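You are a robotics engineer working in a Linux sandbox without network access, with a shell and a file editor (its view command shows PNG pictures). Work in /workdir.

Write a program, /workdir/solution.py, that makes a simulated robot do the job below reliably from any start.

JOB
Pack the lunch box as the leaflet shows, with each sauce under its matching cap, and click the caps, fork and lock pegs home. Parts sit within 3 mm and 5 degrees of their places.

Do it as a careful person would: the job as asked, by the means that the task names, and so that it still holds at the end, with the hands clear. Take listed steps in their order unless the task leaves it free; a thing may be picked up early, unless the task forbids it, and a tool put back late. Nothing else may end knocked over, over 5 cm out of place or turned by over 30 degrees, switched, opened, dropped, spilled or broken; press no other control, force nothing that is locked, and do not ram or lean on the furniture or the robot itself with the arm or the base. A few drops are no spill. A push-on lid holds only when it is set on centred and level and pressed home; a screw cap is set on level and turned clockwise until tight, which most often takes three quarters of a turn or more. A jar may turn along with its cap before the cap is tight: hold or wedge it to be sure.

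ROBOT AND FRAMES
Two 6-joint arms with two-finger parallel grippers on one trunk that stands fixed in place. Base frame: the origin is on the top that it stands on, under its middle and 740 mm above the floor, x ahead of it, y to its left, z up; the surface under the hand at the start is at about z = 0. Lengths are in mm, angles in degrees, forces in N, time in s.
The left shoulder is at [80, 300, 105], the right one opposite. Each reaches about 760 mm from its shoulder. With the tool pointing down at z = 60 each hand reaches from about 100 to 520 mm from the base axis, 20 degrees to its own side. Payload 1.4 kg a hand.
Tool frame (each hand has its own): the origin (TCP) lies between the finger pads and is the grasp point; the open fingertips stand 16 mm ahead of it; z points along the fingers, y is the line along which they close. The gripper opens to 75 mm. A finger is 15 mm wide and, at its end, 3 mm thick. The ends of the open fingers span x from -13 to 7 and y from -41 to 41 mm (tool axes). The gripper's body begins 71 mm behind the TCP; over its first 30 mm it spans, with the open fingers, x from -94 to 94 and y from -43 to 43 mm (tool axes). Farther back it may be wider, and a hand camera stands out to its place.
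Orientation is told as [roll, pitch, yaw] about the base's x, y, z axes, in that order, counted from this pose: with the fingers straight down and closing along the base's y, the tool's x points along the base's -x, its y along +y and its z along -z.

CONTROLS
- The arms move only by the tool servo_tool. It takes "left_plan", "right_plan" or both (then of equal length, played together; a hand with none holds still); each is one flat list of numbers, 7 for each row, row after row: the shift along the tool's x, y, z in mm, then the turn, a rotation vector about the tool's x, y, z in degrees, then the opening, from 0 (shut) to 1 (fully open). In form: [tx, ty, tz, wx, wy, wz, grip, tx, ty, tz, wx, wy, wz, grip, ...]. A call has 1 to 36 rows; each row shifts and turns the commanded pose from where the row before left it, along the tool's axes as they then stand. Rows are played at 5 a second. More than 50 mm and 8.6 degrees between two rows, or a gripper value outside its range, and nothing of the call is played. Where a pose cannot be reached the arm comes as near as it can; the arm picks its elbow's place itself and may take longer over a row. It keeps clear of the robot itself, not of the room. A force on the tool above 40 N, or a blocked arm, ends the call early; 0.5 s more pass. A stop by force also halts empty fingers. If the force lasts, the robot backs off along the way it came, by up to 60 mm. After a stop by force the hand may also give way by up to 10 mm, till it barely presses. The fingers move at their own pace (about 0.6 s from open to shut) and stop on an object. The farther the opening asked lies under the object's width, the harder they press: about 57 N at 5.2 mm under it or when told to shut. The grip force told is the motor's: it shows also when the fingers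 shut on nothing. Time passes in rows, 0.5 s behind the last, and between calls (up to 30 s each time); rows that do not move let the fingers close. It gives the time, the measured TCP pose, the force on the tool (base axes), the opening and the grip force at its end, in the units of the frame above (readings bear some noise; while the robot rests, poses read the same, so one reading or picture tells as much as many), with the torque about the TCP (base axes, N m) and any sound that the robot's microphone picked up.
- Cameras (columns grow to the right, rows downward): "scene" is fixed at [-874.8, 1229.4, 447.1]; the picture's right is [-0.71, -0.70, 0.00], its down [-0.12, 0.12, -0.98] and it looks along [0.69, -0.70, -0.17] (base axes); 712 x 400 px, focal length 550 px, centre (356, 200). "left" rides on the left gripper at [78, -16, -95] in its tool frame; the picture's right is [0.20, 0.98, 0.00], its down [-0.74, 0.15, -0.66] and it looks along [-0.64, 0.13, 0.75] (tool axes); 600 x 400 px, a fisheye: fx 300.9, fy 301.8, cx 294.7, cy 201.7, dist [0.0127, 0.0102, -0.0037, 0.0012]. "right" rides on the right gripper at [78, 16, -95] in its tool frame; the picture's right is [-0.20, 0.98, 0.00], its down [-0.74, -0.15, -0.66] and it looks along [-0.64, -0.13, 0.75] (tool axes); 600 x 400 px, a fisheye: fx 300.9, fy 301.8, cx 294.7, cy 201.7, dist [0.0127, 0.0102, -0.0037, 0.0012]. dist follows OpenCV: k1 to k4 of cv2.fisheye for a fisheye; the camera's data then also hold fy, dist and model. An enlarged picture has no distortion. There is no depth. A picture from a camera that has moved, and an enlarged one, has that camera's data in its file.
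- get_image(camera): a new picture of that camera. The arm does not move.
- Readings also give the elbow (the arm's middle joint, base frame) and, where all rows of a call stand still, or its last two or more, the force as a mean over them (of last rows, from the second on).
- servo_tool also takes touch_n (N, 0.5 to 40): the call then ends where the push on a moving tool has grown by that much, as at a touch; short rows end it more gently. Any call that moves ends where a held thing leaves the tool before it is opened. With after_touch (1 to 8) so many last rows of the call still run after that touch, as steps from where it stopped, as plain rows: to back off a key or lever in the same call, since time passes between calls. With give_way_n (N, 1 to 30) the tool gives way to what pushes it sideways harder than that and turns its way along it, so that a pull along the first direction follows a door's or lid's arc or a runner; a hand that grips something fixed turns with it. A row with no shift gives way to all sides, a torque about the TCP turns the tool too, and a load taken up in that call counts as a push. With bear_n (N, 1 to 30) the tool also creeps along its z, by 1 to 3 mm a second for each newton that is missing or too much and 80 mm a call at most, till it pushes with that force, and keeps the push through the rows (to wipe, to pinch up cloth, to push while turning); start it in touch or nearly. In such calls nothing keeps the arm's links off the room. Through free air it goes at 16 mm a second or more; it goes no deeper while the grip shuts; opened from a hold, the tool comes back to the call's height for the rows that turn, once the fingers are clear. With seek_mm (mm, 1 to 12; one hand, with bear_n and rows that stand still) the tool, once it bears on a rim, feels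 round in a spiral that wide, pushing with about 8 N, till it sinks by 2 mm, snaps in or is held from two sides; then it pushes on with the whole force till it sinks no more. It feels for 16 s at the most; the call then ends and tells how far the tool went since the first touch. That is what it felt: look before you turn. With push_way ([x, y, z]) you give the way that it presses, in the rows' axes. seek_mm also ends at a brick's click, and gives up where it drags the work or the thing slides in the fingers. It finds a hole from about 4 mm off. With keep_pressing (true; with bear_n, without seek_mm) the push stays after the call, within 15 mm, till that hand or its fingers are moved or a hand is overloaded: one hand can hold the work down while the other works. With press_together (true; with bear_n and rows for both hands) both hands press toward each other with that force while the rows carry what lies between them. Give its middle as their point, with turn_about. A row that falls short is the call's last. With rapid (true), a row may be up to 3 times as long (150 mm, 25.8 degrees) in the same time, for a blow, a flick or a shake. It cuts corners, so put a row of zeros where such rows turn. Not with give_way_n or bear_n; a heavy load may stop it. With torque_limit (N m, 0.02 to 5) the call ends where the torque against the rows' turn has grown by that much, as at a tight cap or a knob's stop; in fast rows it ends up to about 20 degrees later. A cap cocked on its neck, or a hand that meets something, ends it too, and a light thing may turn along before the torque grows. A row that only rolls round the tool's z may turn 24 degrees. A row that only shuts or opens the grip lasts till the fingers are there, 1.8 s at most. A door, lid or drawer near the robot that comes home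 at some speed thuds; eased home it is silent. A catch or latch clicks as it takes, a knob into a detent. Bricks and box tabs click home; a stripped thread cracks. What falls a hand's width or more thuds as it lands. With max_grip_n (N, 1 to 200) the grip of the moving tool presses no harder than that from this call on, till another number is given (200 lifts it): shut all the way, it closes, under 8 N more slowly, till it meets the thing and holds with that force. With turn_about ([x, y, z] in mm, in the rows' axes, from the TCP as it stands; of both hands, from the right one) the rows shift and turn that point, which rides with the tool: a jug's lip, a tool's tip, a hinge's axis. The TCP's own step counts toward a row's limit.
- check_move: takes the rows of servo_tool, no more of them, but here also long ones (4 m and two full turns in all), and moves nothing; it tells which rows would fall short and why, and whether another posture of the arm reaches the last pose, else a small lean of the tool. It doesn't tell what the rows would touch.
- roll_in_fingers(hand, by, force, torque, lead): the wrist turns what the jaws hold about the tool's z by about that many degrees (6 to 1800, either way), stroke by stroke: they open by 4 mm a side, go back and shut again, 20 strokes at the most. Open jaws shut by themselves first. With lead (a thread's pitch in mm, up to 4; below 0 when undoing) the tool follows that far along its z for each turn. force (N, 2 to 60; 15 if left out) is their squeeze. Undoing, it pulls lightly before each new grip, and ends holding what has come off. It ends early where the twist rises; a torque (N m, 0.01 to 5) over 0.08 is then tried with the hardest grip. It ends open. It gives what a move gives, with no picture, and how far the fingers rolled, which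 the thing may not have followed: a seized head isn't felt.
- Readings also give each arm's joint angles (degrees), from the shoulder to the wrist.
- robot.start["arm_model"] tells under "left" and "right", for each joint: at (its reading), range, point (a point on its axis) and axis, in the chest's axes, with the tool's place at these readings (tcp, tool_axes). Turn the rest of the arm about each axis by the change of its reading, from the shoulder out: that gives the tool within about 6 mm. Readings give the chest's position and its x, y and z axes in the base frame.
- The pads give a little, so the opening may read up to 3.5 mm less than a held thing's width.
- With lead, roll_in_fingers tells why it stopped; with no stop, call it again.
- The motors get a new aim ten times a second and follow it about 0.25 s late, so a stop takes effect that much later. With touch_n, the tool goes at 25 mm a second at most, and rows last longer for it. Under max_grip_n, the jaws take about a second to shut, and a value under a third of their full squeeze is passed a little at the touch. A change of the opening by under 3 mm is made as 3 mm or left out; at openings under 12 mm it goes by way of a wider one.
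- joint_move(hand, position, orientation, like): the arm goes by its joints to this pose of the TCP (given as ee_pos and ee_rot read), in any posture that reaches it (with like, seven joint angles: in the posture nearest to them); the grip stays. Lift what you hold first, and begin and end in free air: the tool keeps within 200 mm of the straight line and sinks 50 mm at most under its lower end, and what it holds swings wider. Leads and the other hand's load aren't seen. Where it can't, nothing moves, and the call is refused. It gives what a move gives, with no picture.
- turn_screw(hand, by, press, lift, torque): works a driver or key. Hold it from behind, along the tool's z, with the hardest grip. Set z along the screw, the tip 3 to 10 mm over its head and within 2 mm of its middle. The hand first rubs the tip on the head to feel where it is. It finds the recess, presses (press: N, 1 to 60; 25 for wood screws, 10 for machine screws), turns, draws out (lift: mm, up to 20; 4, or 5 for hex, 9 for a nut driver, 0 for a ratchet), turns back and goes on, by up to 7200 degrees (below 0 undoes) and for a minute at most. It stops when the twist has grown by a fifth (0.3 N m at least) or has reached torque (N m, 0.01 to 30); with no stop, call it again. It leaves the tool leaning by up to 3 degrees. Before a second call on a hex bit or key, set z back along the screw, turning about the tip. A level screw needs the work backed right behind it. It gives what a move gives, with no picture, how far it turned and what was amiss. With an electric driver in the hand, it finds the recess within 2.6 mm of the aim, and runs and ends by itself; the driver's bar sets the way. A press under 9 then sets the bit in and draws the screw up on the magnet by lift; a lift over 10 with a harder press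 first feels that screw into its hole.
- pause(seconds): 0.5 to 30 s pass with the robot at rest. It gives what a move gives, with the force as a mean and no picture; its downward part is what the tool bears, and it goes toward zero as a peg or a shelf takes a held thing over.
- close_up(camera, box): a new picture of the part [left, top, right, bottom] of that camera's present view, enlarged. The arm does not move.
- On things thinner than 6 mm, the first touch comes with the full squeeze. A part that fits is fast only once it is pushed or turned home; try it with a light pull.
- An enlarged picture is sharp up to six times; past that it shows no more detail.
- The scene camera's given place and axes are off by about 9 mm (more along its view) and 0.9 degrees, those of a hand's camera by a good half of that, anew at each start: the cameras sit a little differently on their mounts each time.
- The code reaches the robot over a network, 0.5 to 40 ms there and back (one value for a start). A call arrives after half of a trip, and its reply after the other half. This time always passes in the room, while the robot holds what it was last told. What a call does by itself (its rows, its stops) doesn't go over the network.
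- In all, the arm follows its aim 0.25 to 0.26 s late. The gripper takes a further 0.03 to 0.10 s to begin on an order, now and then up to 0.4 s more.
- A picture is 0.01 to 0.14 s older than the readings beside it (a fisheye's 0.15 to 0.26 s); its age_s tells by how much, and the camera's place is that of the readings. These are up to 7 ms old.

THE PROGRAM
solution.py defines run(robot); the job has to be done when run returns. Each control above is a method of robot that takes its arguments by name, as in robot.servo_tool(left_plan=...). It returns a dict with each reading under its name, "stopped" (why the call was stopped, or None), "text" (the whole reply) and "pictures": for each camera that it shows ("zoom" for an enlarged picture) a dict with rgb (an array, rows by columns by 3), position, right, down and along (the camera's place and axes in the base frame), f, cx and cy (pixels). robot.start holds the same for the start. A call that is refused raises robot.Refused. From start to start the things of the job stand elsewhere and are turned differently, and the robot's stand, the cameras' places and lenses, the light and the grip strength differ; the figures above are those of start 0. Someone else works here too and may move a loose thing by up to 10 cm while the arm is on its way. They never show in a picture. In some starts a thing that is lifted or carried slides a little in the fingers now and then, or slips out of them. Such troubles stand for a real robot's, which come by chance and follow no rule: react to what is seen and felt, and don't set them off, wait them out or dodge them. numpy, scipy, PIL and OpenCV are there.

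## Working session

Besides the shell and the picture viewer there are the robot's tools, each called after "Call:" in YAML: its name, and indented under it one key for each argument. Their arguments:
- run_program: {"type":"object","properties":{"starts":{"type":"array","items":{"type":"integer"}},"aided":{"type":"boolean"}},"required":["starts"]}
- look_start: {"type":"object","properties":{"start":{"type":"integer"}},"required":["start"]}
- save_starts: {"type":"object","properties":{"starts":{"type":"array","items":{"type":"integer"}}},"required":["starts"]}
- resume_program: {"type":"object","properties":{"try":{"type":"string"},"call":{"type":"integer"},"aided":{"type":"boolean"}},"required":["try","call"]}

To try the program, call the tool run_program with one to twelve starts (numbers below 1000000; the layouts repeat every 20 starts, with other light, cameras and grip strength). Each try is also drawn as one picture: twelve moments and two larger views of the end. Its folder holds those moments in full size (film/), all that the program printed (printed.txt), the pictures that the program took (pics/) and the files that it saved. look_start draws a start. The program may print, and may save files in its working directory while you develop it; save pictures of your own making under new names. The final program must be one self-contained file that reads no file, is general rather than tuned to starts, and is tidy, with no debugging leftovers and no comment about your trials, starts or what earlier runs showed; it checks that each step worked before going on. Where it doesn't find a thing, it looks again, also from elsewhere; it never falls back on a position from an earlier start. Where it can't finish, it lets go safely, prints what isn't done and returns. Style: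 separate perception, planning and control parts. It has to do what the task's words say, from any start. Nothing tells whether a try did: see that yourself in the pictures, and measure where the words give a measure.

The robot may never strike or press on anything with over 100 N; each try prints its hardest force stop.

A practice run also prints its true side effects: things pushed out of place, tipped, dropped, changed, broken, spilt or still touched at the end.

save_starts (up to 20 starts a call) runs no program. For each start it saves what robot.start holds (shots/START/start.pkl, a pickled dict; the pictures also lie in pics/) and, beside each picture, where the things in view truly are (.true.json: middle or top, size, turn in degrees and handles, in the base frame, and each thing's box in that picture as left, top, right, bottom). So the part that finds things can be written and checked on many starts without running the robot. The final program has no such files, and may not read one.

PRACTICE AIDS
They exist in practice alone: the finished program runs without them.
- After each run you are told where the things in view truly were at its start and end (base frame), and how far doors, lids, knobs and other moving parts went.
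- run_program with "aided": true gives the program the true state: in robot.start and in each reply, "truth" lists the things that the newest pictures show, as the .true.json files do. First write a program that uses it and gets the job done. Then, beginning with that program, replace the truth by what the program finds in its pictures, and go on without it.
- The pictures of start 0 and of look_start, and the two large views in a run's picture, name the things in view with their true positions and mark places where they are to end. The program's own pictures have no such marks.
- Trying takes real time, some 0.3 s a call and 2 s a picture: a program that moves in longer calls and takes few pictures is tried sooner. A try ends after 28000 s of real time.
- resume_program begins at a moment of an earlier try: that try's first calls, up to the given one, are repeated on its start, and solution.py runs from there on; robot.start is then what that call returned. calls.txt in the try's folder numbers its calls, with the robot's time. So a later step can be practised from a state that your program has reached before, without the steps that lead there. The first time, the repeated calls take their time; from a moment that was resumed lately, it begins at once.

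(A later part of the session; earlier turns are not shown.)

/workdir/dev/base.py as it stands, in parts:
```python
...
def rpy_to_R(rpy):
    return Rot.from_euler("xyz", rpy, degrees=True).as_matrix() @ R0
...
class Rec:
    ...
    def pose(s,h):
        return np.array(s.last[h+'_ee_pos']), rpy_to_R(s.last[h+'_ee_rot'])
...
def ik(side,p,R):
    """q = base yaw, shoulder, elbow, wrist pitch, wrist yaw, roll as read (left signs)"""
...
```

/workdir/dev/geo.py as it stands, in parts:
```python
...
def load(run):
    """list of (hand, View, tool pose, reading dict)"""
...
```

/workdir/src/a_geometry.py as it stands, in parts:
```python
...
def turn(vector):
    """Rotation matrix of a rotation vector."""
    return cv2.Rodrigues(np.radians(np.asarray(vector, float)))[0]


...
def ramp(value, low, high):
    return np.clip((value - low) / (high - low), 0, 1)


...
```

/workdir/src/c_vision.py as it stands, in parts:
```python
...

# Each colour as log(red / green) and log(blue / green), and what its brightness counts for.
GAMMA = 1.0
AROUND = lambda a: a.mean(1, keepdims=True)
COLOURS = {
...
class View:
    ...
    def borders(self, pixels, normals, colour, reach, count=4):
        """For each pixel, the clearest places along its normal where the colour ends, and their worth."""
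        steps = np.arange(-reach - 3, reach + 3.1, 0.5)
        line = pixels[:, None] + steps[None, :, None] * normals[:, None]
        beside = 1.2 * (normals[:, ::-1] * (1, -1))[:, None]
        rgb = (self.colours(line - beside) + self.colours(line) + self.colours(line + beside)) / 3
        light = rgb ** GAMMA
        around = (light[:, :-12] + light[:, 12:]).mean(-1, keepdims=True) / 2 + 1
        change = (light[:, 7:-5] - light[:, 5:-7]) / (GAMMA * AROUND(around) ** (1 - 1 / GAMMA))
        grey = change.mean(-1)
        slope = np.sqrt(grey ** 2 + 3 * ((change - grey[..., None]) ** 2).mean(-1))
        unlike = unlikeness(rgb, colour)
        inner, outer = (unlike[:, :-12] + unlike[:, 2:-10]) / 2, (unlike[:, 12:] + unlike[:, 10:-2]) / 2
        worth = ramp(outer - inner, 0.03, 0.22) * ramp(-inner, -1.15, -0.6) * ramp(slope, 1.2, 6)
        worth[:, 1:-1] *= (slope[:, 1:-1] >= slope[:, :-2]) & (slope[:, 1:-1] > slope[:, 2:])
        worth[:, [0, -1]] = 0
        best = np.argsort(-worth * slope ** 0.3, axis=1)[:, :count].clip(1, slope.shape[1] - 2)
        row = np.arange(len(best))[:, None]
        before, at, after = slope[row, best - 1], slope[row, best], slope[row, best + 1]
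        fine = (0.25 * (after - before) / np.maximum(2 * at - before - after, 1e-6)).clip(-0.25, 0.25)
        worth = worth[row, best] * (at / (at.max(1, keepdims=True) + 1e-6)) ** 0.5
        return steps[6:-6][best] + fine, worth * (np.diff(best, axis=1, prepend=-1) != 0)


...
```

View /workdir/start0/pics/000_scene.png

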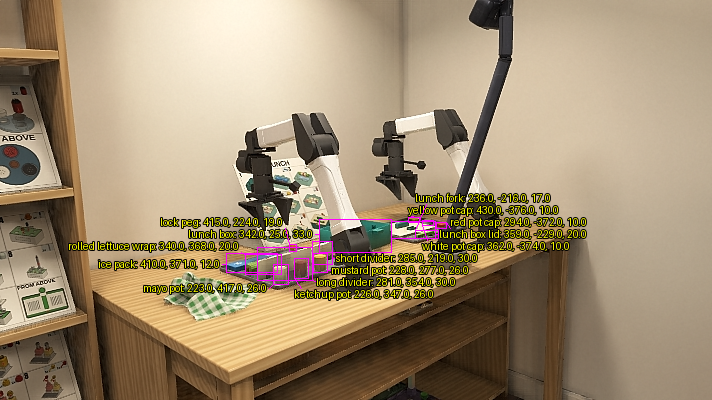

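```bash
cd /workdir && ls -la pics; cat dev/mont.py; ls runs/003_start4/pics | head -50; ls runs/006_start4/pics runs/007_start4/pics | head -120; cat shots/0/pics/000_scene.true.json | head -c 3000
```

```text
total 10908
drwxr-xr-x 2 agent agent    4096 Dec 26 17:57 .
drwxr-xr-x 8 agent agent    4096 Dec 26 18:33 ..
-rw-r--r-- 1 agent agent 3594838 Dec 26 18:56 m.png
-rw-r--r-- 1 agent agent 3624025 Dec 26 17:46 m1.png
-rw-r--r-- 1 agent agent 3937937 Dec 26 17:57 m2.png
import sys
from PIL import Image, ImageDraw
def mont(files,cols,out,scale=1.0,rot=False,label=True):
    ims=[Image.open(f).convert('RGB') for f in files]
    if rot: ims=[i.rotate(180) for i in ims]
    w=int(max(i.width for i in ims)*scale);h=int(max(i.height for i in ims)*scale)
    rows=(len(ims)+cols-1)//cols
    W=Image.new('RGB',(w*cols,h*rows))
    for k,i in enumerate(ims):
        i=i.resize((int(i.width*scale),int(i.height*scale)),Image.LANCZOS)
        if label: ImageDraw.Draw(i).text((3,3),files[k].split('/')[-1],fill=(255,0,255))
        W.paste(i,(w*(k%cols),h*(k//cols)))
    W.save(out)
if __name__=='__main__':
    a=sys.argv[1:]
    rot='-r' in a; a=[x for x in a if x!='-r']
    mont(a[3:],int(a[1]),a[0],float(a[2]),rot)
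000_left.json
000_left.png
000_right.json
000_right.png
000_scene.json
000_scene.png
001_zoom.json
001_zoom.png
002_zoom.json
002_zoom.png
003_zoom.json
003_zoom.png
004_zoom.json
004_zoom.png
005_zoom.json
005_zoom.png
006_zoom.json
006_zoom.png
007_zoom.json
007_zoom.png
008_zoom.json
008_zoom.png
runs/006_start4/pics:
000_left.json
000_left.png
000_right.json
000_right.png
000_scene.json
000_scene.png
002_left.json
002_left.png
003_zoom.json
003_zoom.png
005_left.json
005_left.png
006_zoom.json
006_zoom.png
009_left.json
009_left.png
010_zoom.json
010_zoom.png
012_left.json
012_left.png
013_zoom.json
013_zoom.png
015_left.json
015_left.png
016_zoom.json
016_zoom.png
018_left.json
018_left.png
019_zoom.json
019_zoom.png
022_left.json
022_left.png
023_zoom.json
023_zoom.png
026_left.json
026_left.png
027_zoom.json
027_zoom.png
029_left.json
029_left.png
030_zoom.json
030_zoom.png
033_left.json
033_left.png
034_zoom.json
034_zoom.png
036_left.json
036_left.png
037_zoom.json
037_zoom.png
039_left.json
039_left.png
040_zoom.json
040_zoom.png
042_left.json
042_left.png
043_zoom.json
043_zoom.png
046_left.json
046_left.png
047_zoom.json
047_zoom.png
049_right.json
049_right.png
050_zoom.json
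050_zoom.png
052_right.json
052_right.png
053_zoom.json
053_zoom.png
056_right.json
056_right.png
057_zoom.json
057_zoom.png
059_right.json
059_right.png
060_zoom.json
060_zoom.png
063_right.json
063_right.png
064_zoom.json
064_zoom.png
066_right.json
066_right.png
068_right.json
068_right.png
071_right.json
071_right.png

runs/007_start4/pics:
000_left.json
000_left.png
000_right.json
000_right.png
000_scene.json
000_scene.png
002_left.json
002_left.png
003_zoom.json
003_zoom.png
005_left.json
005_left.png
006_zoom.json
006_zoom.png
009_left.json
009_left.png
010_zoom.json
010_zoom.png
012_left.json
012_left.png
013_zoom.json
013_zoom.png
015_left.json
015_left.png
016_zoom.json
016_zoom.png
019_left.json
019_left.png
020_zoom.json
{"time_s": 0.0, "things": [{"name": "lunch box", "centre": [342.0, 25.0, 33.0], "size": [190.0, 198.0, 66.0], "yaw": 97.0, "tilt": 0, "foot_top_z": [0.0, 66.0], "box": [319, 219, 391, 252]}, {"name": "ice pack", "centre": [410.0, 371.0, 12.0], "size": [156.0, 48.0, 16.0], "yaw": -88.0, "tilt": 0, "foot_top_z": [4.0, 20.0], "box": [226, 253, 277, 272]}, {"name": "rolled lettuce wrap", "centre": [340.0, 368.0, 20.0], "size": [140.0, 36.0, 32.0], "yaw": -88.0, "tilt": 0, "foot_top_z": [4.0, 36.0], "box": [245, 254, 281, 274]}, {"name": "long divider", "centre": [281.0, 354.0, 30.0], "size": [182.0, 12.0, 52.0], "yaw": -88.0, "tilt": 0, "foot_top_z": [4.0, 56.0], "box": [257, 247, 312, 280]}, {"name": "short divider", "centre": [285.0, 219.0, 30.0], "size": [73.0, 12.0, 52.0], "yaw": -88.0, "tilt": 0, "foot_top_z": [4.0, 56.0], "box": [312, 241, 332, 264]}, {"name": "ketchup pot", "centre": [226.0, 347.0, 26.0], "size": [36.0, 36.0, 44.0], "yaw": -88.0, "tilt": 0, "foot_top_z": [4.0, 48.0], "box": [294, 258, 308, 278]}, {"name": "mustard pot", "centre":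 [228.0, 277.0, 26.0], "size": [36.0, 36.0, 44.0], "yaw": -88.0, "tilt": 0, "foot_top_z": [4.0, 48.0], "box": [313, 253, 327, 272]}, {"name": "mayo pot", "centre": [223.0, 417.0, 26.0], "size": [36.0, 36.0, 44.0], "yaw": -88.0, "tilt": 0, "foot_top_z": [4.0, 48.0], "box": [273, 264, 288, 284]}, {"name": "mini shaker", "centre": [229.0, 207.0, 29.0], "size": [21.0, 21.0, 49.0], "yaw": -88.0, "tilt": 0, "foot_top_z": [4.0, 53.0]}, {"name": "lunch box lid", "centre": [359.0, -229.0, 20.0], "size": [190.0, 198.0, 31.0], "yaw": -92.0, "tilt": 0, "foot_top_z": [4.0, 35.0], "box": [391, 221, 435, 238]}, {"name": "red pot cap", "centre": [294.0, -372.0, 10.0], "size": [41.0, 41.0, 12.0], "yaw": -92.0, "tilt": 0, "foot_top_z": [4.0, 16.0], "box": [436, 222, 446, 228]}, {"name": "yellow pot cap", "centre": [430.0, -376.0, 10.0], "size": [41.0, 41.0, 12.0], "yaw": -92.0, "tilt": 0, "foot_top_z": [4.0, 16.0], "box": [408, 217, 419, 222]}, {"name": "white pot cap", "centre": [362.0, -374.0, 10.0], "size": [41.0, 41.0, 12.0], "yaw": -92.0, "tilt": 0, "foot_top_z": [4.0, 16.0], "box": [422, 220, 433, 225]}, {"name": "lunch fork", "centre": [236.0, -216.0, 17.0], "size": [128.0, 24.0, 11.0], "yaw": -92.0, "tilt": 0, "foot_top_z": [11.0, 22.0], "box": [415, 230, 438, 238]}, {"name": "lock peg", "centre": [415.0, 224.0, 19.0], "size": [18.0, 18.0, 30.0], "yaw": -88.0, "tilt": 0, "foot_top_z": [4.0, 34.0], "box": [289, 244, 296, 251]}, {"name": "lock peg", "centre": [350.0, 221.0, 19.0], "size": [18.0, 18.0, 30.0], "yaw": -88.0, "tilt": 0, "foot_top_z": [4.0, 34.0]}]}
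```

View /workdir/pics/m.png

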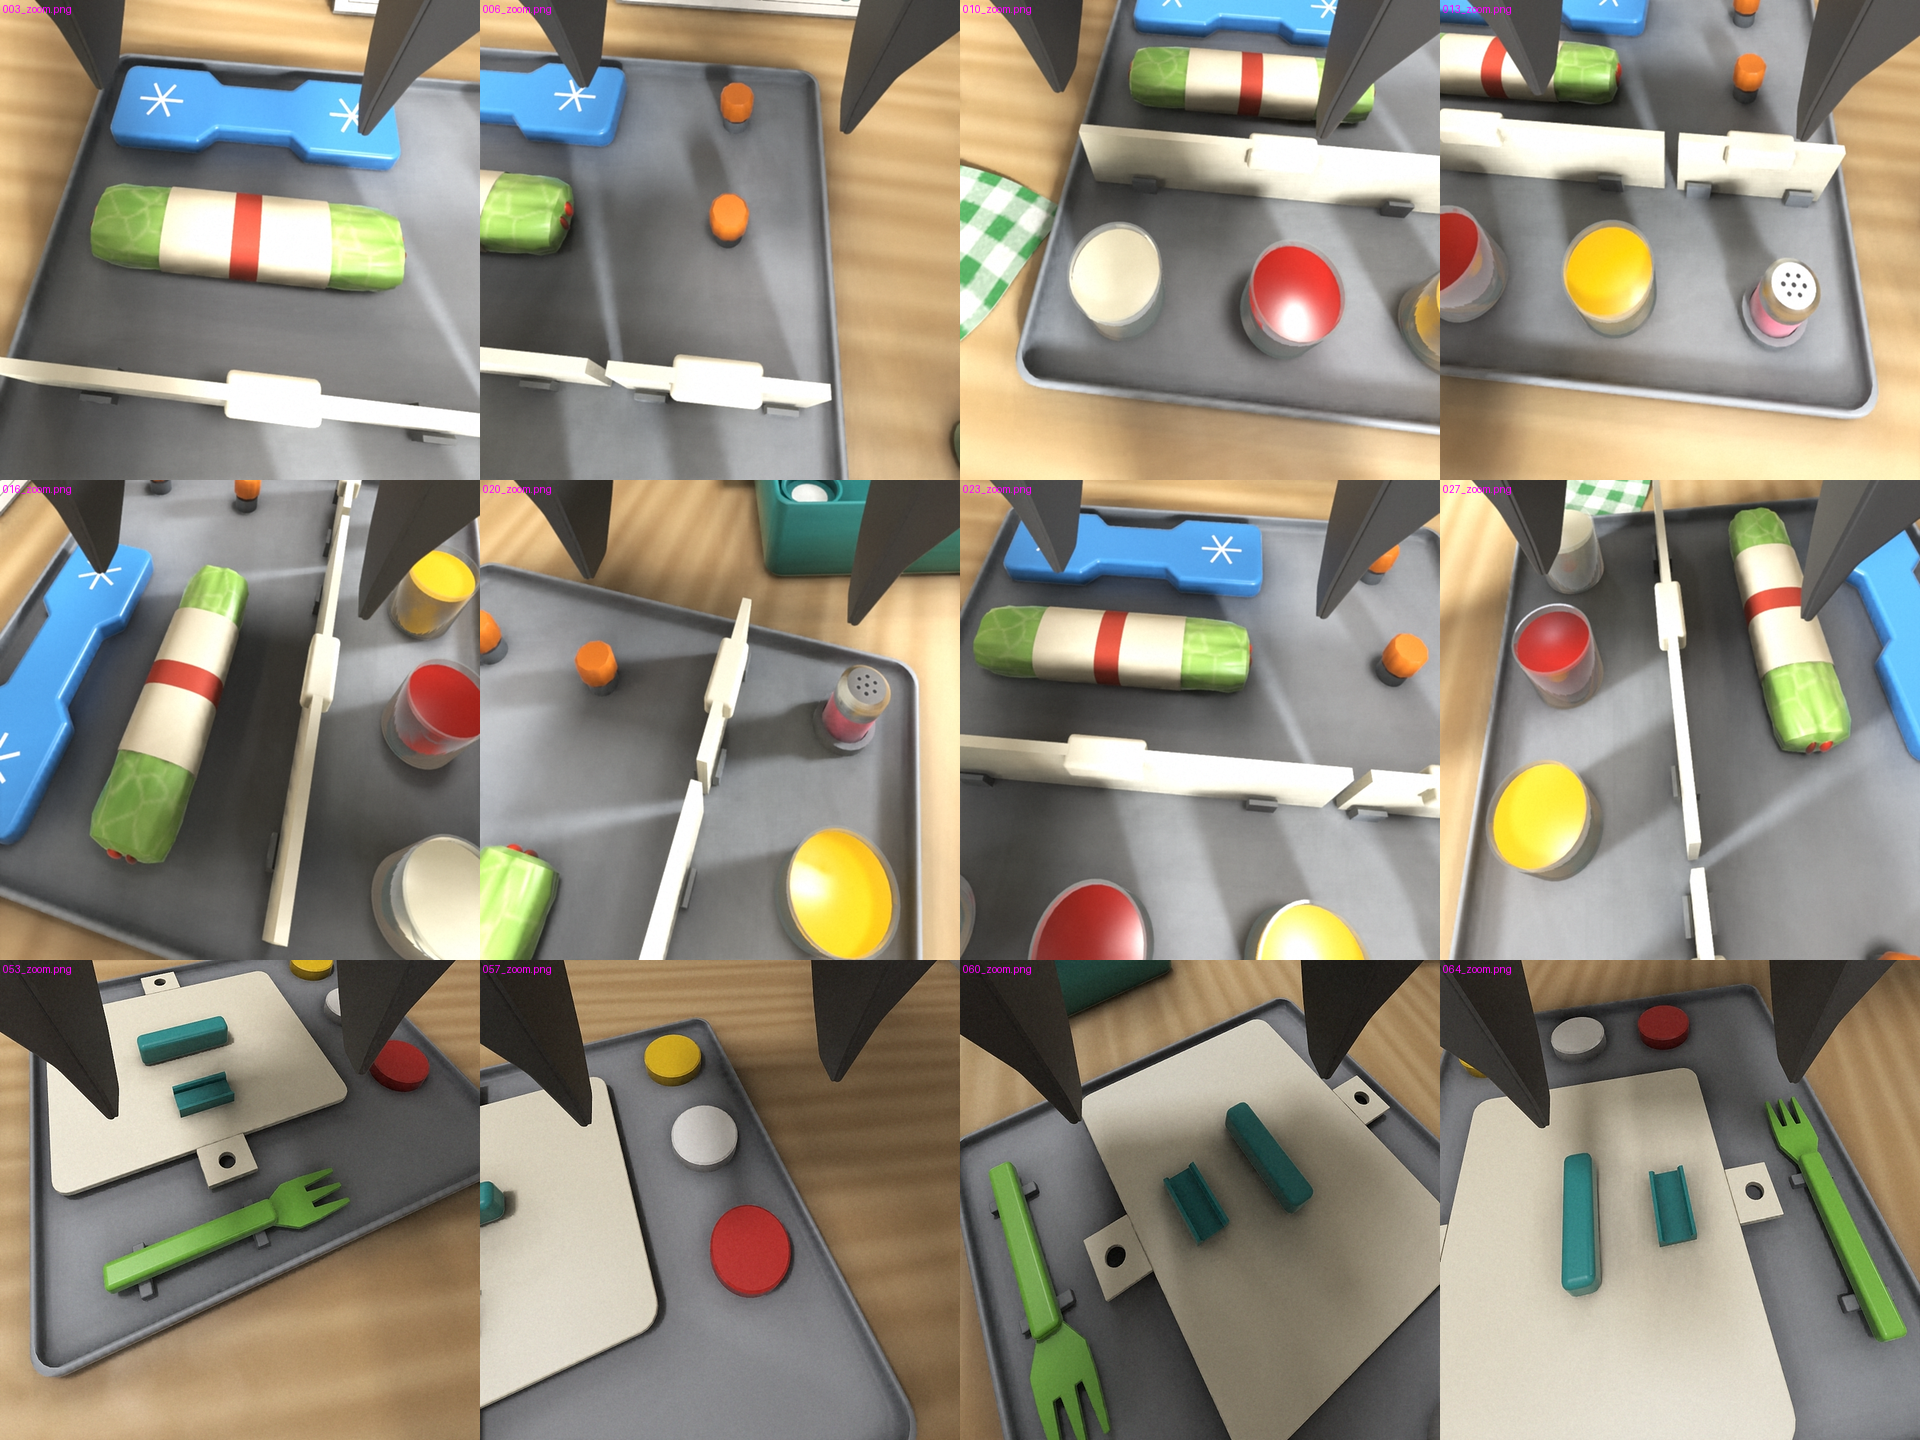

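```bash
cd /workdir && python3 dev/mont.py pics/m.png 3 0.9 -r runs/003_start4/pics/00[1-6]_zoom.png
```

```text
(no output)
```

View /workdir/pics/m.png

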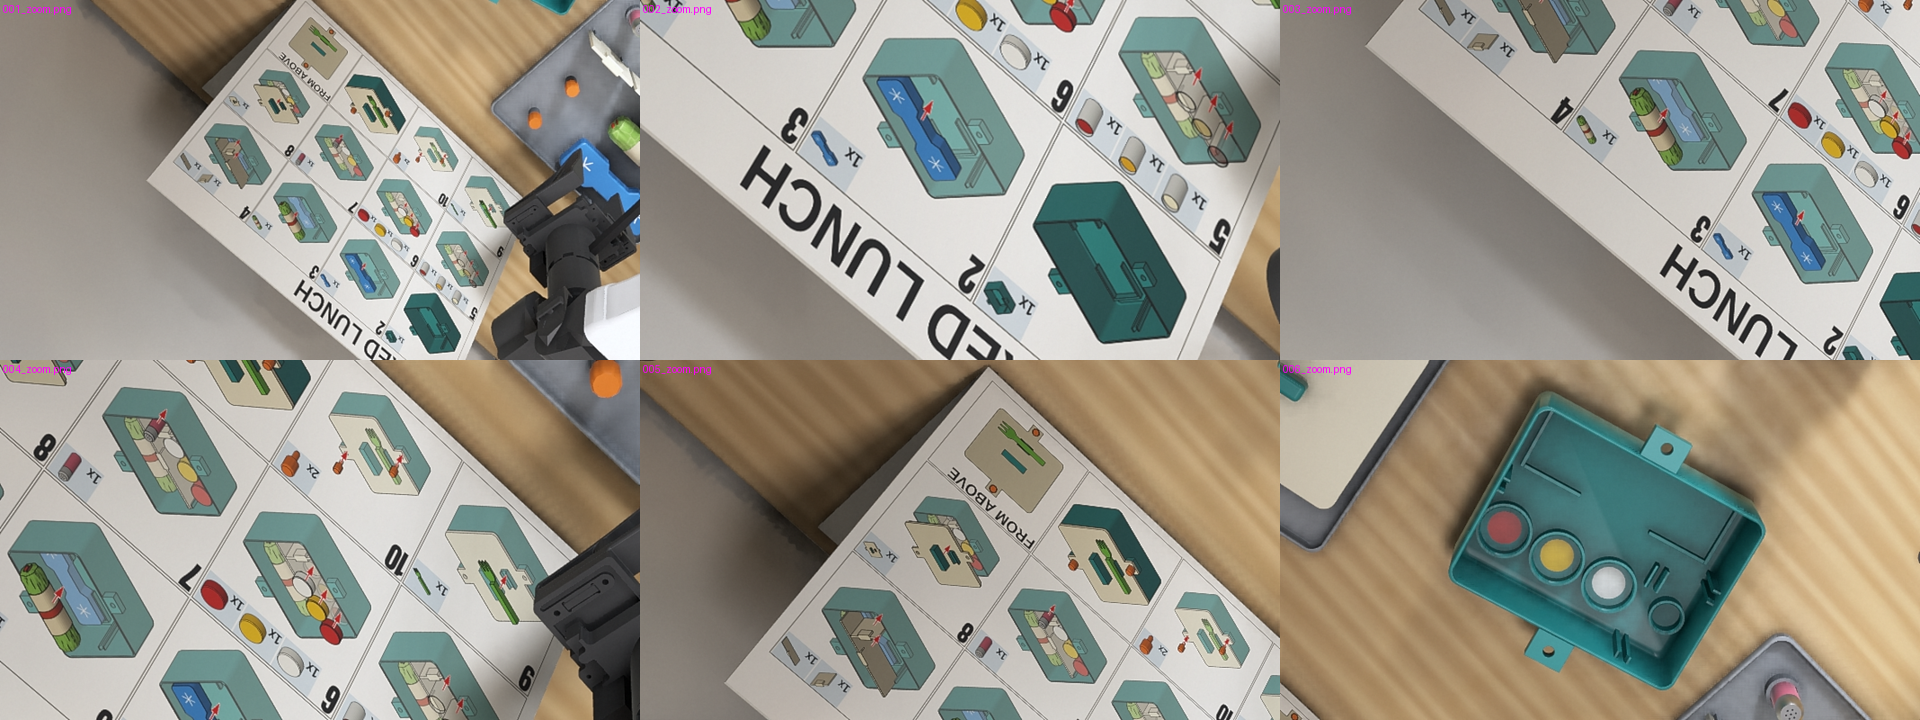

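```bash
cd /workdir/dev && sed -i 's/^GAMMA = 1.0$/GAMMA = 1.8/; /^AROUND = /d' ../src/c_vision.py && python3 - <<'E'
import re
p='/workdir/src/c_vision.py';s=open(p).read()
old=s[s.index("        light = rgb ** GAMMA\n"):s.index("        unlike = unlikeness")]
new='''        light = rgb ** GAMMA
        change = light[:, 7:-5] - light[:, 5:-7]
        grey = change.mean(-1)
        slope = np.sqrt(grey ** 2 + 3 * ((change - grey[..., None]) ** 2).mean(-1))
        contrast = slope / (GAMMA * ((light[:, :-12] + light[:, 12:]).mean(-1) / 2 + 1) ** (1 - 1 / GAMMA))
'''
s=s.replace(old,new).replace("ramp(slope, 1.2, 6)","ramp(contrast, 1.2, 6)").replace("-worth * slope ** 0.3","-worth * contrast ** 0.3")
s=s.replace("        worth = worth[row, best] * (at / (at.max(1, keepdims=True) + 1e-6)) ** 0.5\n","        contrast = contrast[row, best]\n        worth = worth[row, best] * (contrast / (contrast.max(1, keepdims=True) + 1e-6)) ** 0.5\n")
s=s.replace("# Each colour as log(red / green) and log(blue / green), and what its brightness counts for.\nGAMMA = 1.8\n","GAMMA = 1.8\n# Each colour as log(red / green) and log(blue / green), and what its brightness counts for.\n")
open(p,'w').write(s)
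E
cat > k9.py <<'E'
from lib import *
from base import ik,rpy_to_R
def chain(side,q):
    sg=1 if side=='left' else -1;T=np.eye(4);A=[]
    for (p,a,z),x in zip([((60,300*sg,105),(0,0,-sg),0),((20,0,0),(0,1,0),0),((0,0,264),(0,1,0),90),((245,0,60),(0,1,0),0),((74.05,0,0),(0,0,sg),90),((0,0,0),(-sg,0,0),0)],q):
        T=T@pose(p,turn(np.array(a)*(x-z)));A.append((T[:3,3],T[:3,:3]@a))
    return T@pose((166.3,0,-44),np.array([[0,0,1],[0,1,0],[-1,0,0.]])),A
for s in (4,13):
  L=pickle.load(open(f'/workdir/runs/011_start{s}/log.pkl','rb'))
  for h in('left','right'):
    X=[];Y=[]
    for n,k,r in L:
        if n=='servo_tool' and h+'_plan' in k and 'out of' not in r['text']:
            qc=ik(h,*k['cmd']);q=ik(h,r[h+'_ee_pos'],rpy_to_R(r[h+'_ee_rot']));T,A=chain(h,q)
            F=np.array(r[h+'_force']);M=np.array(r[h+'_wrist_torque'])
            X.append(qc-q);Y.append([a@(M+np.cross((T[:3,3]-p)/1000,F)) for p,a in A]);last=r
    X=np.array(X);Y=np.array(Y)
    for j in range(6):
        c=np.polyfit(X[:,j],Y[:,j],1);print(s,h,j,c.round(3),'res',np.std(Y[:,j]-np.polyval(c,X[:,j])).round(3),'sd',Y[:,j].std().round(3),X[:,j].std().round(2))
print(last['text']);print([k for k in last])
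E
python3 k9.py
```

```text
4 left 0 [-0.02  0.  ] res 0.136 sd 0.136 0.18
4 left 1 [ 0.1  -0.01] res 0.15 sd 0.157 0.48
4 left 2 [-0.4  -0.07] res 0.233 sd 0.304 0.5
4 left 3 [ 0.21 -0.02] res 0.189 sd 0.204 0.35
4 left 4 [ 0.01 -0.  ] res 0.081 sd 0.081 0.21
4 left 5 [-0.03  0.01] res 0.031 sd 0.033 0.27
4 right 0 [-0.03  0.01] res 0.161 sd 0.161 0.21
4 right 1 [ 0.06 -0.01] res 0.172 sd 0.174 0.55
4 right 2 [-0.31  0.07] res 0.229 sd 0.282 0.53
4 right 3 [ 0.09 -0.01] res 0.212 sd 0.214 0.37
4 right 4 [-0.05 -0.02] res 0.09 sd 0.091 0.28
4 right 5 [-0.01 -0.  ] res 0.034 sd 0.034 0.28
13 left 0 [-0.16 -0.07] res 0.158 sd 0.161 0.22
13 left 1 [0.1  0.02] res 0.161 sd 0.169 0.5
13 left 2 [-0.46  0.02] res 0.234 sd 0.314 0.46
13 left 3 [0.24 0.05] res 0.217 sd 0.233 0.36
13 left 4 [0.02 0.01] res 0.093 sd 0.094 0.29
13 left 5 [-0.03 -0.01] res 0.037 sd 0.038 0.34
13 right 0 [-0.12 -0.05] res 0.157 sd 0.159 0.22
13 right 1 [ 0.12 -0.01] res 0.178 sd 0.188 0.49
13 right 2 [-0.48 -0.13] res 0.266 sd 0.344 0.46
13 right 3 [ 0.27 -0.02] res 0.225 sd 0.241 0.31
13 right 4 [0.02 0.02] res 0.085 sd 0.086 0.24
13 right 5 [-0.01 -0.01] res 0.034 sd 0.034 0.32
time_s: 516.7
left_ee_pos: [197.3, 299.1, 153.4]
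left_ee_rot: [0.6, -0.1, -0.1]
left_force: [-0.3, 0.1, -0.6]
left_mean force: [-0.24, 0.19, -0.08]
left_wrist_torque: [0.03, -0.01, 0.01]
left_width: 74.8
left_finger_force: 0.0
left_joint angles: [0.8, -19.5, 0.0, 114.2, 85.2, 90.6, 0.7]
left_elbow: [-7.9, 301.0, 354.0]
right_ee_pos: [200.9, -303.3, 147.7]
right_ee_rot: [-0.5, -0.3, -0.4]
right_force: [0.8, 0.4, -0.1]
right_mean force: [0.26, -0.02, 0.37]
right_wrist_torque: [0.0, -0.02, -0.02]
right_width: 74.3
right_finger_force: 0.1
right_joint angles: [-0.7, -19.1, 0.0, 115.1, 83.6, 90.5, -0.3]
right_elbow: [-6.0, -298.9, 353.8]
right joints allow a turn about the tool's z of: [90.0, -90.0]
chest position: [0.1, -0.0, 105.0]
chest axes: [[1.0, 0.0, 0.0], [0.0, 1.0, 0.0], [0.0, 0.0, 1.0]]
['stopped', 'text', 'time_s', 'left_ee_pos', 'left_ee_rot', 'left_force', 'left_mean force', 'left_wrist_torque', 'left_width', 'left_finger_force', 'left_joint angles', 'left_elbow', 'right_ee_pos', 'right_ee_rot', 'right_force', 'right_mean force', 'right_wrist_torque', 'right_width', 'right_finger_force', 'right_joint angles', 'right_elbow', "right joints allow a turn about the tool's z of", 'chest position', 'chest axes', 'truth', 'pictures']
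```

```bash
cd /workdir && python3 - <<'E'
from PIL import Image
import numpy as np
W=Image.new('RGB',(5*380,4*260))
for s in range(20):
    im=Image.open(f'shots/{s}/pics/000_scene.png').convert('RGB')
    W.paste(im.crop((150,70,530,330)),(380*(s%5),260*(s//5)))
W.save('pics/m.png')
E
```

```text
(no output)
```

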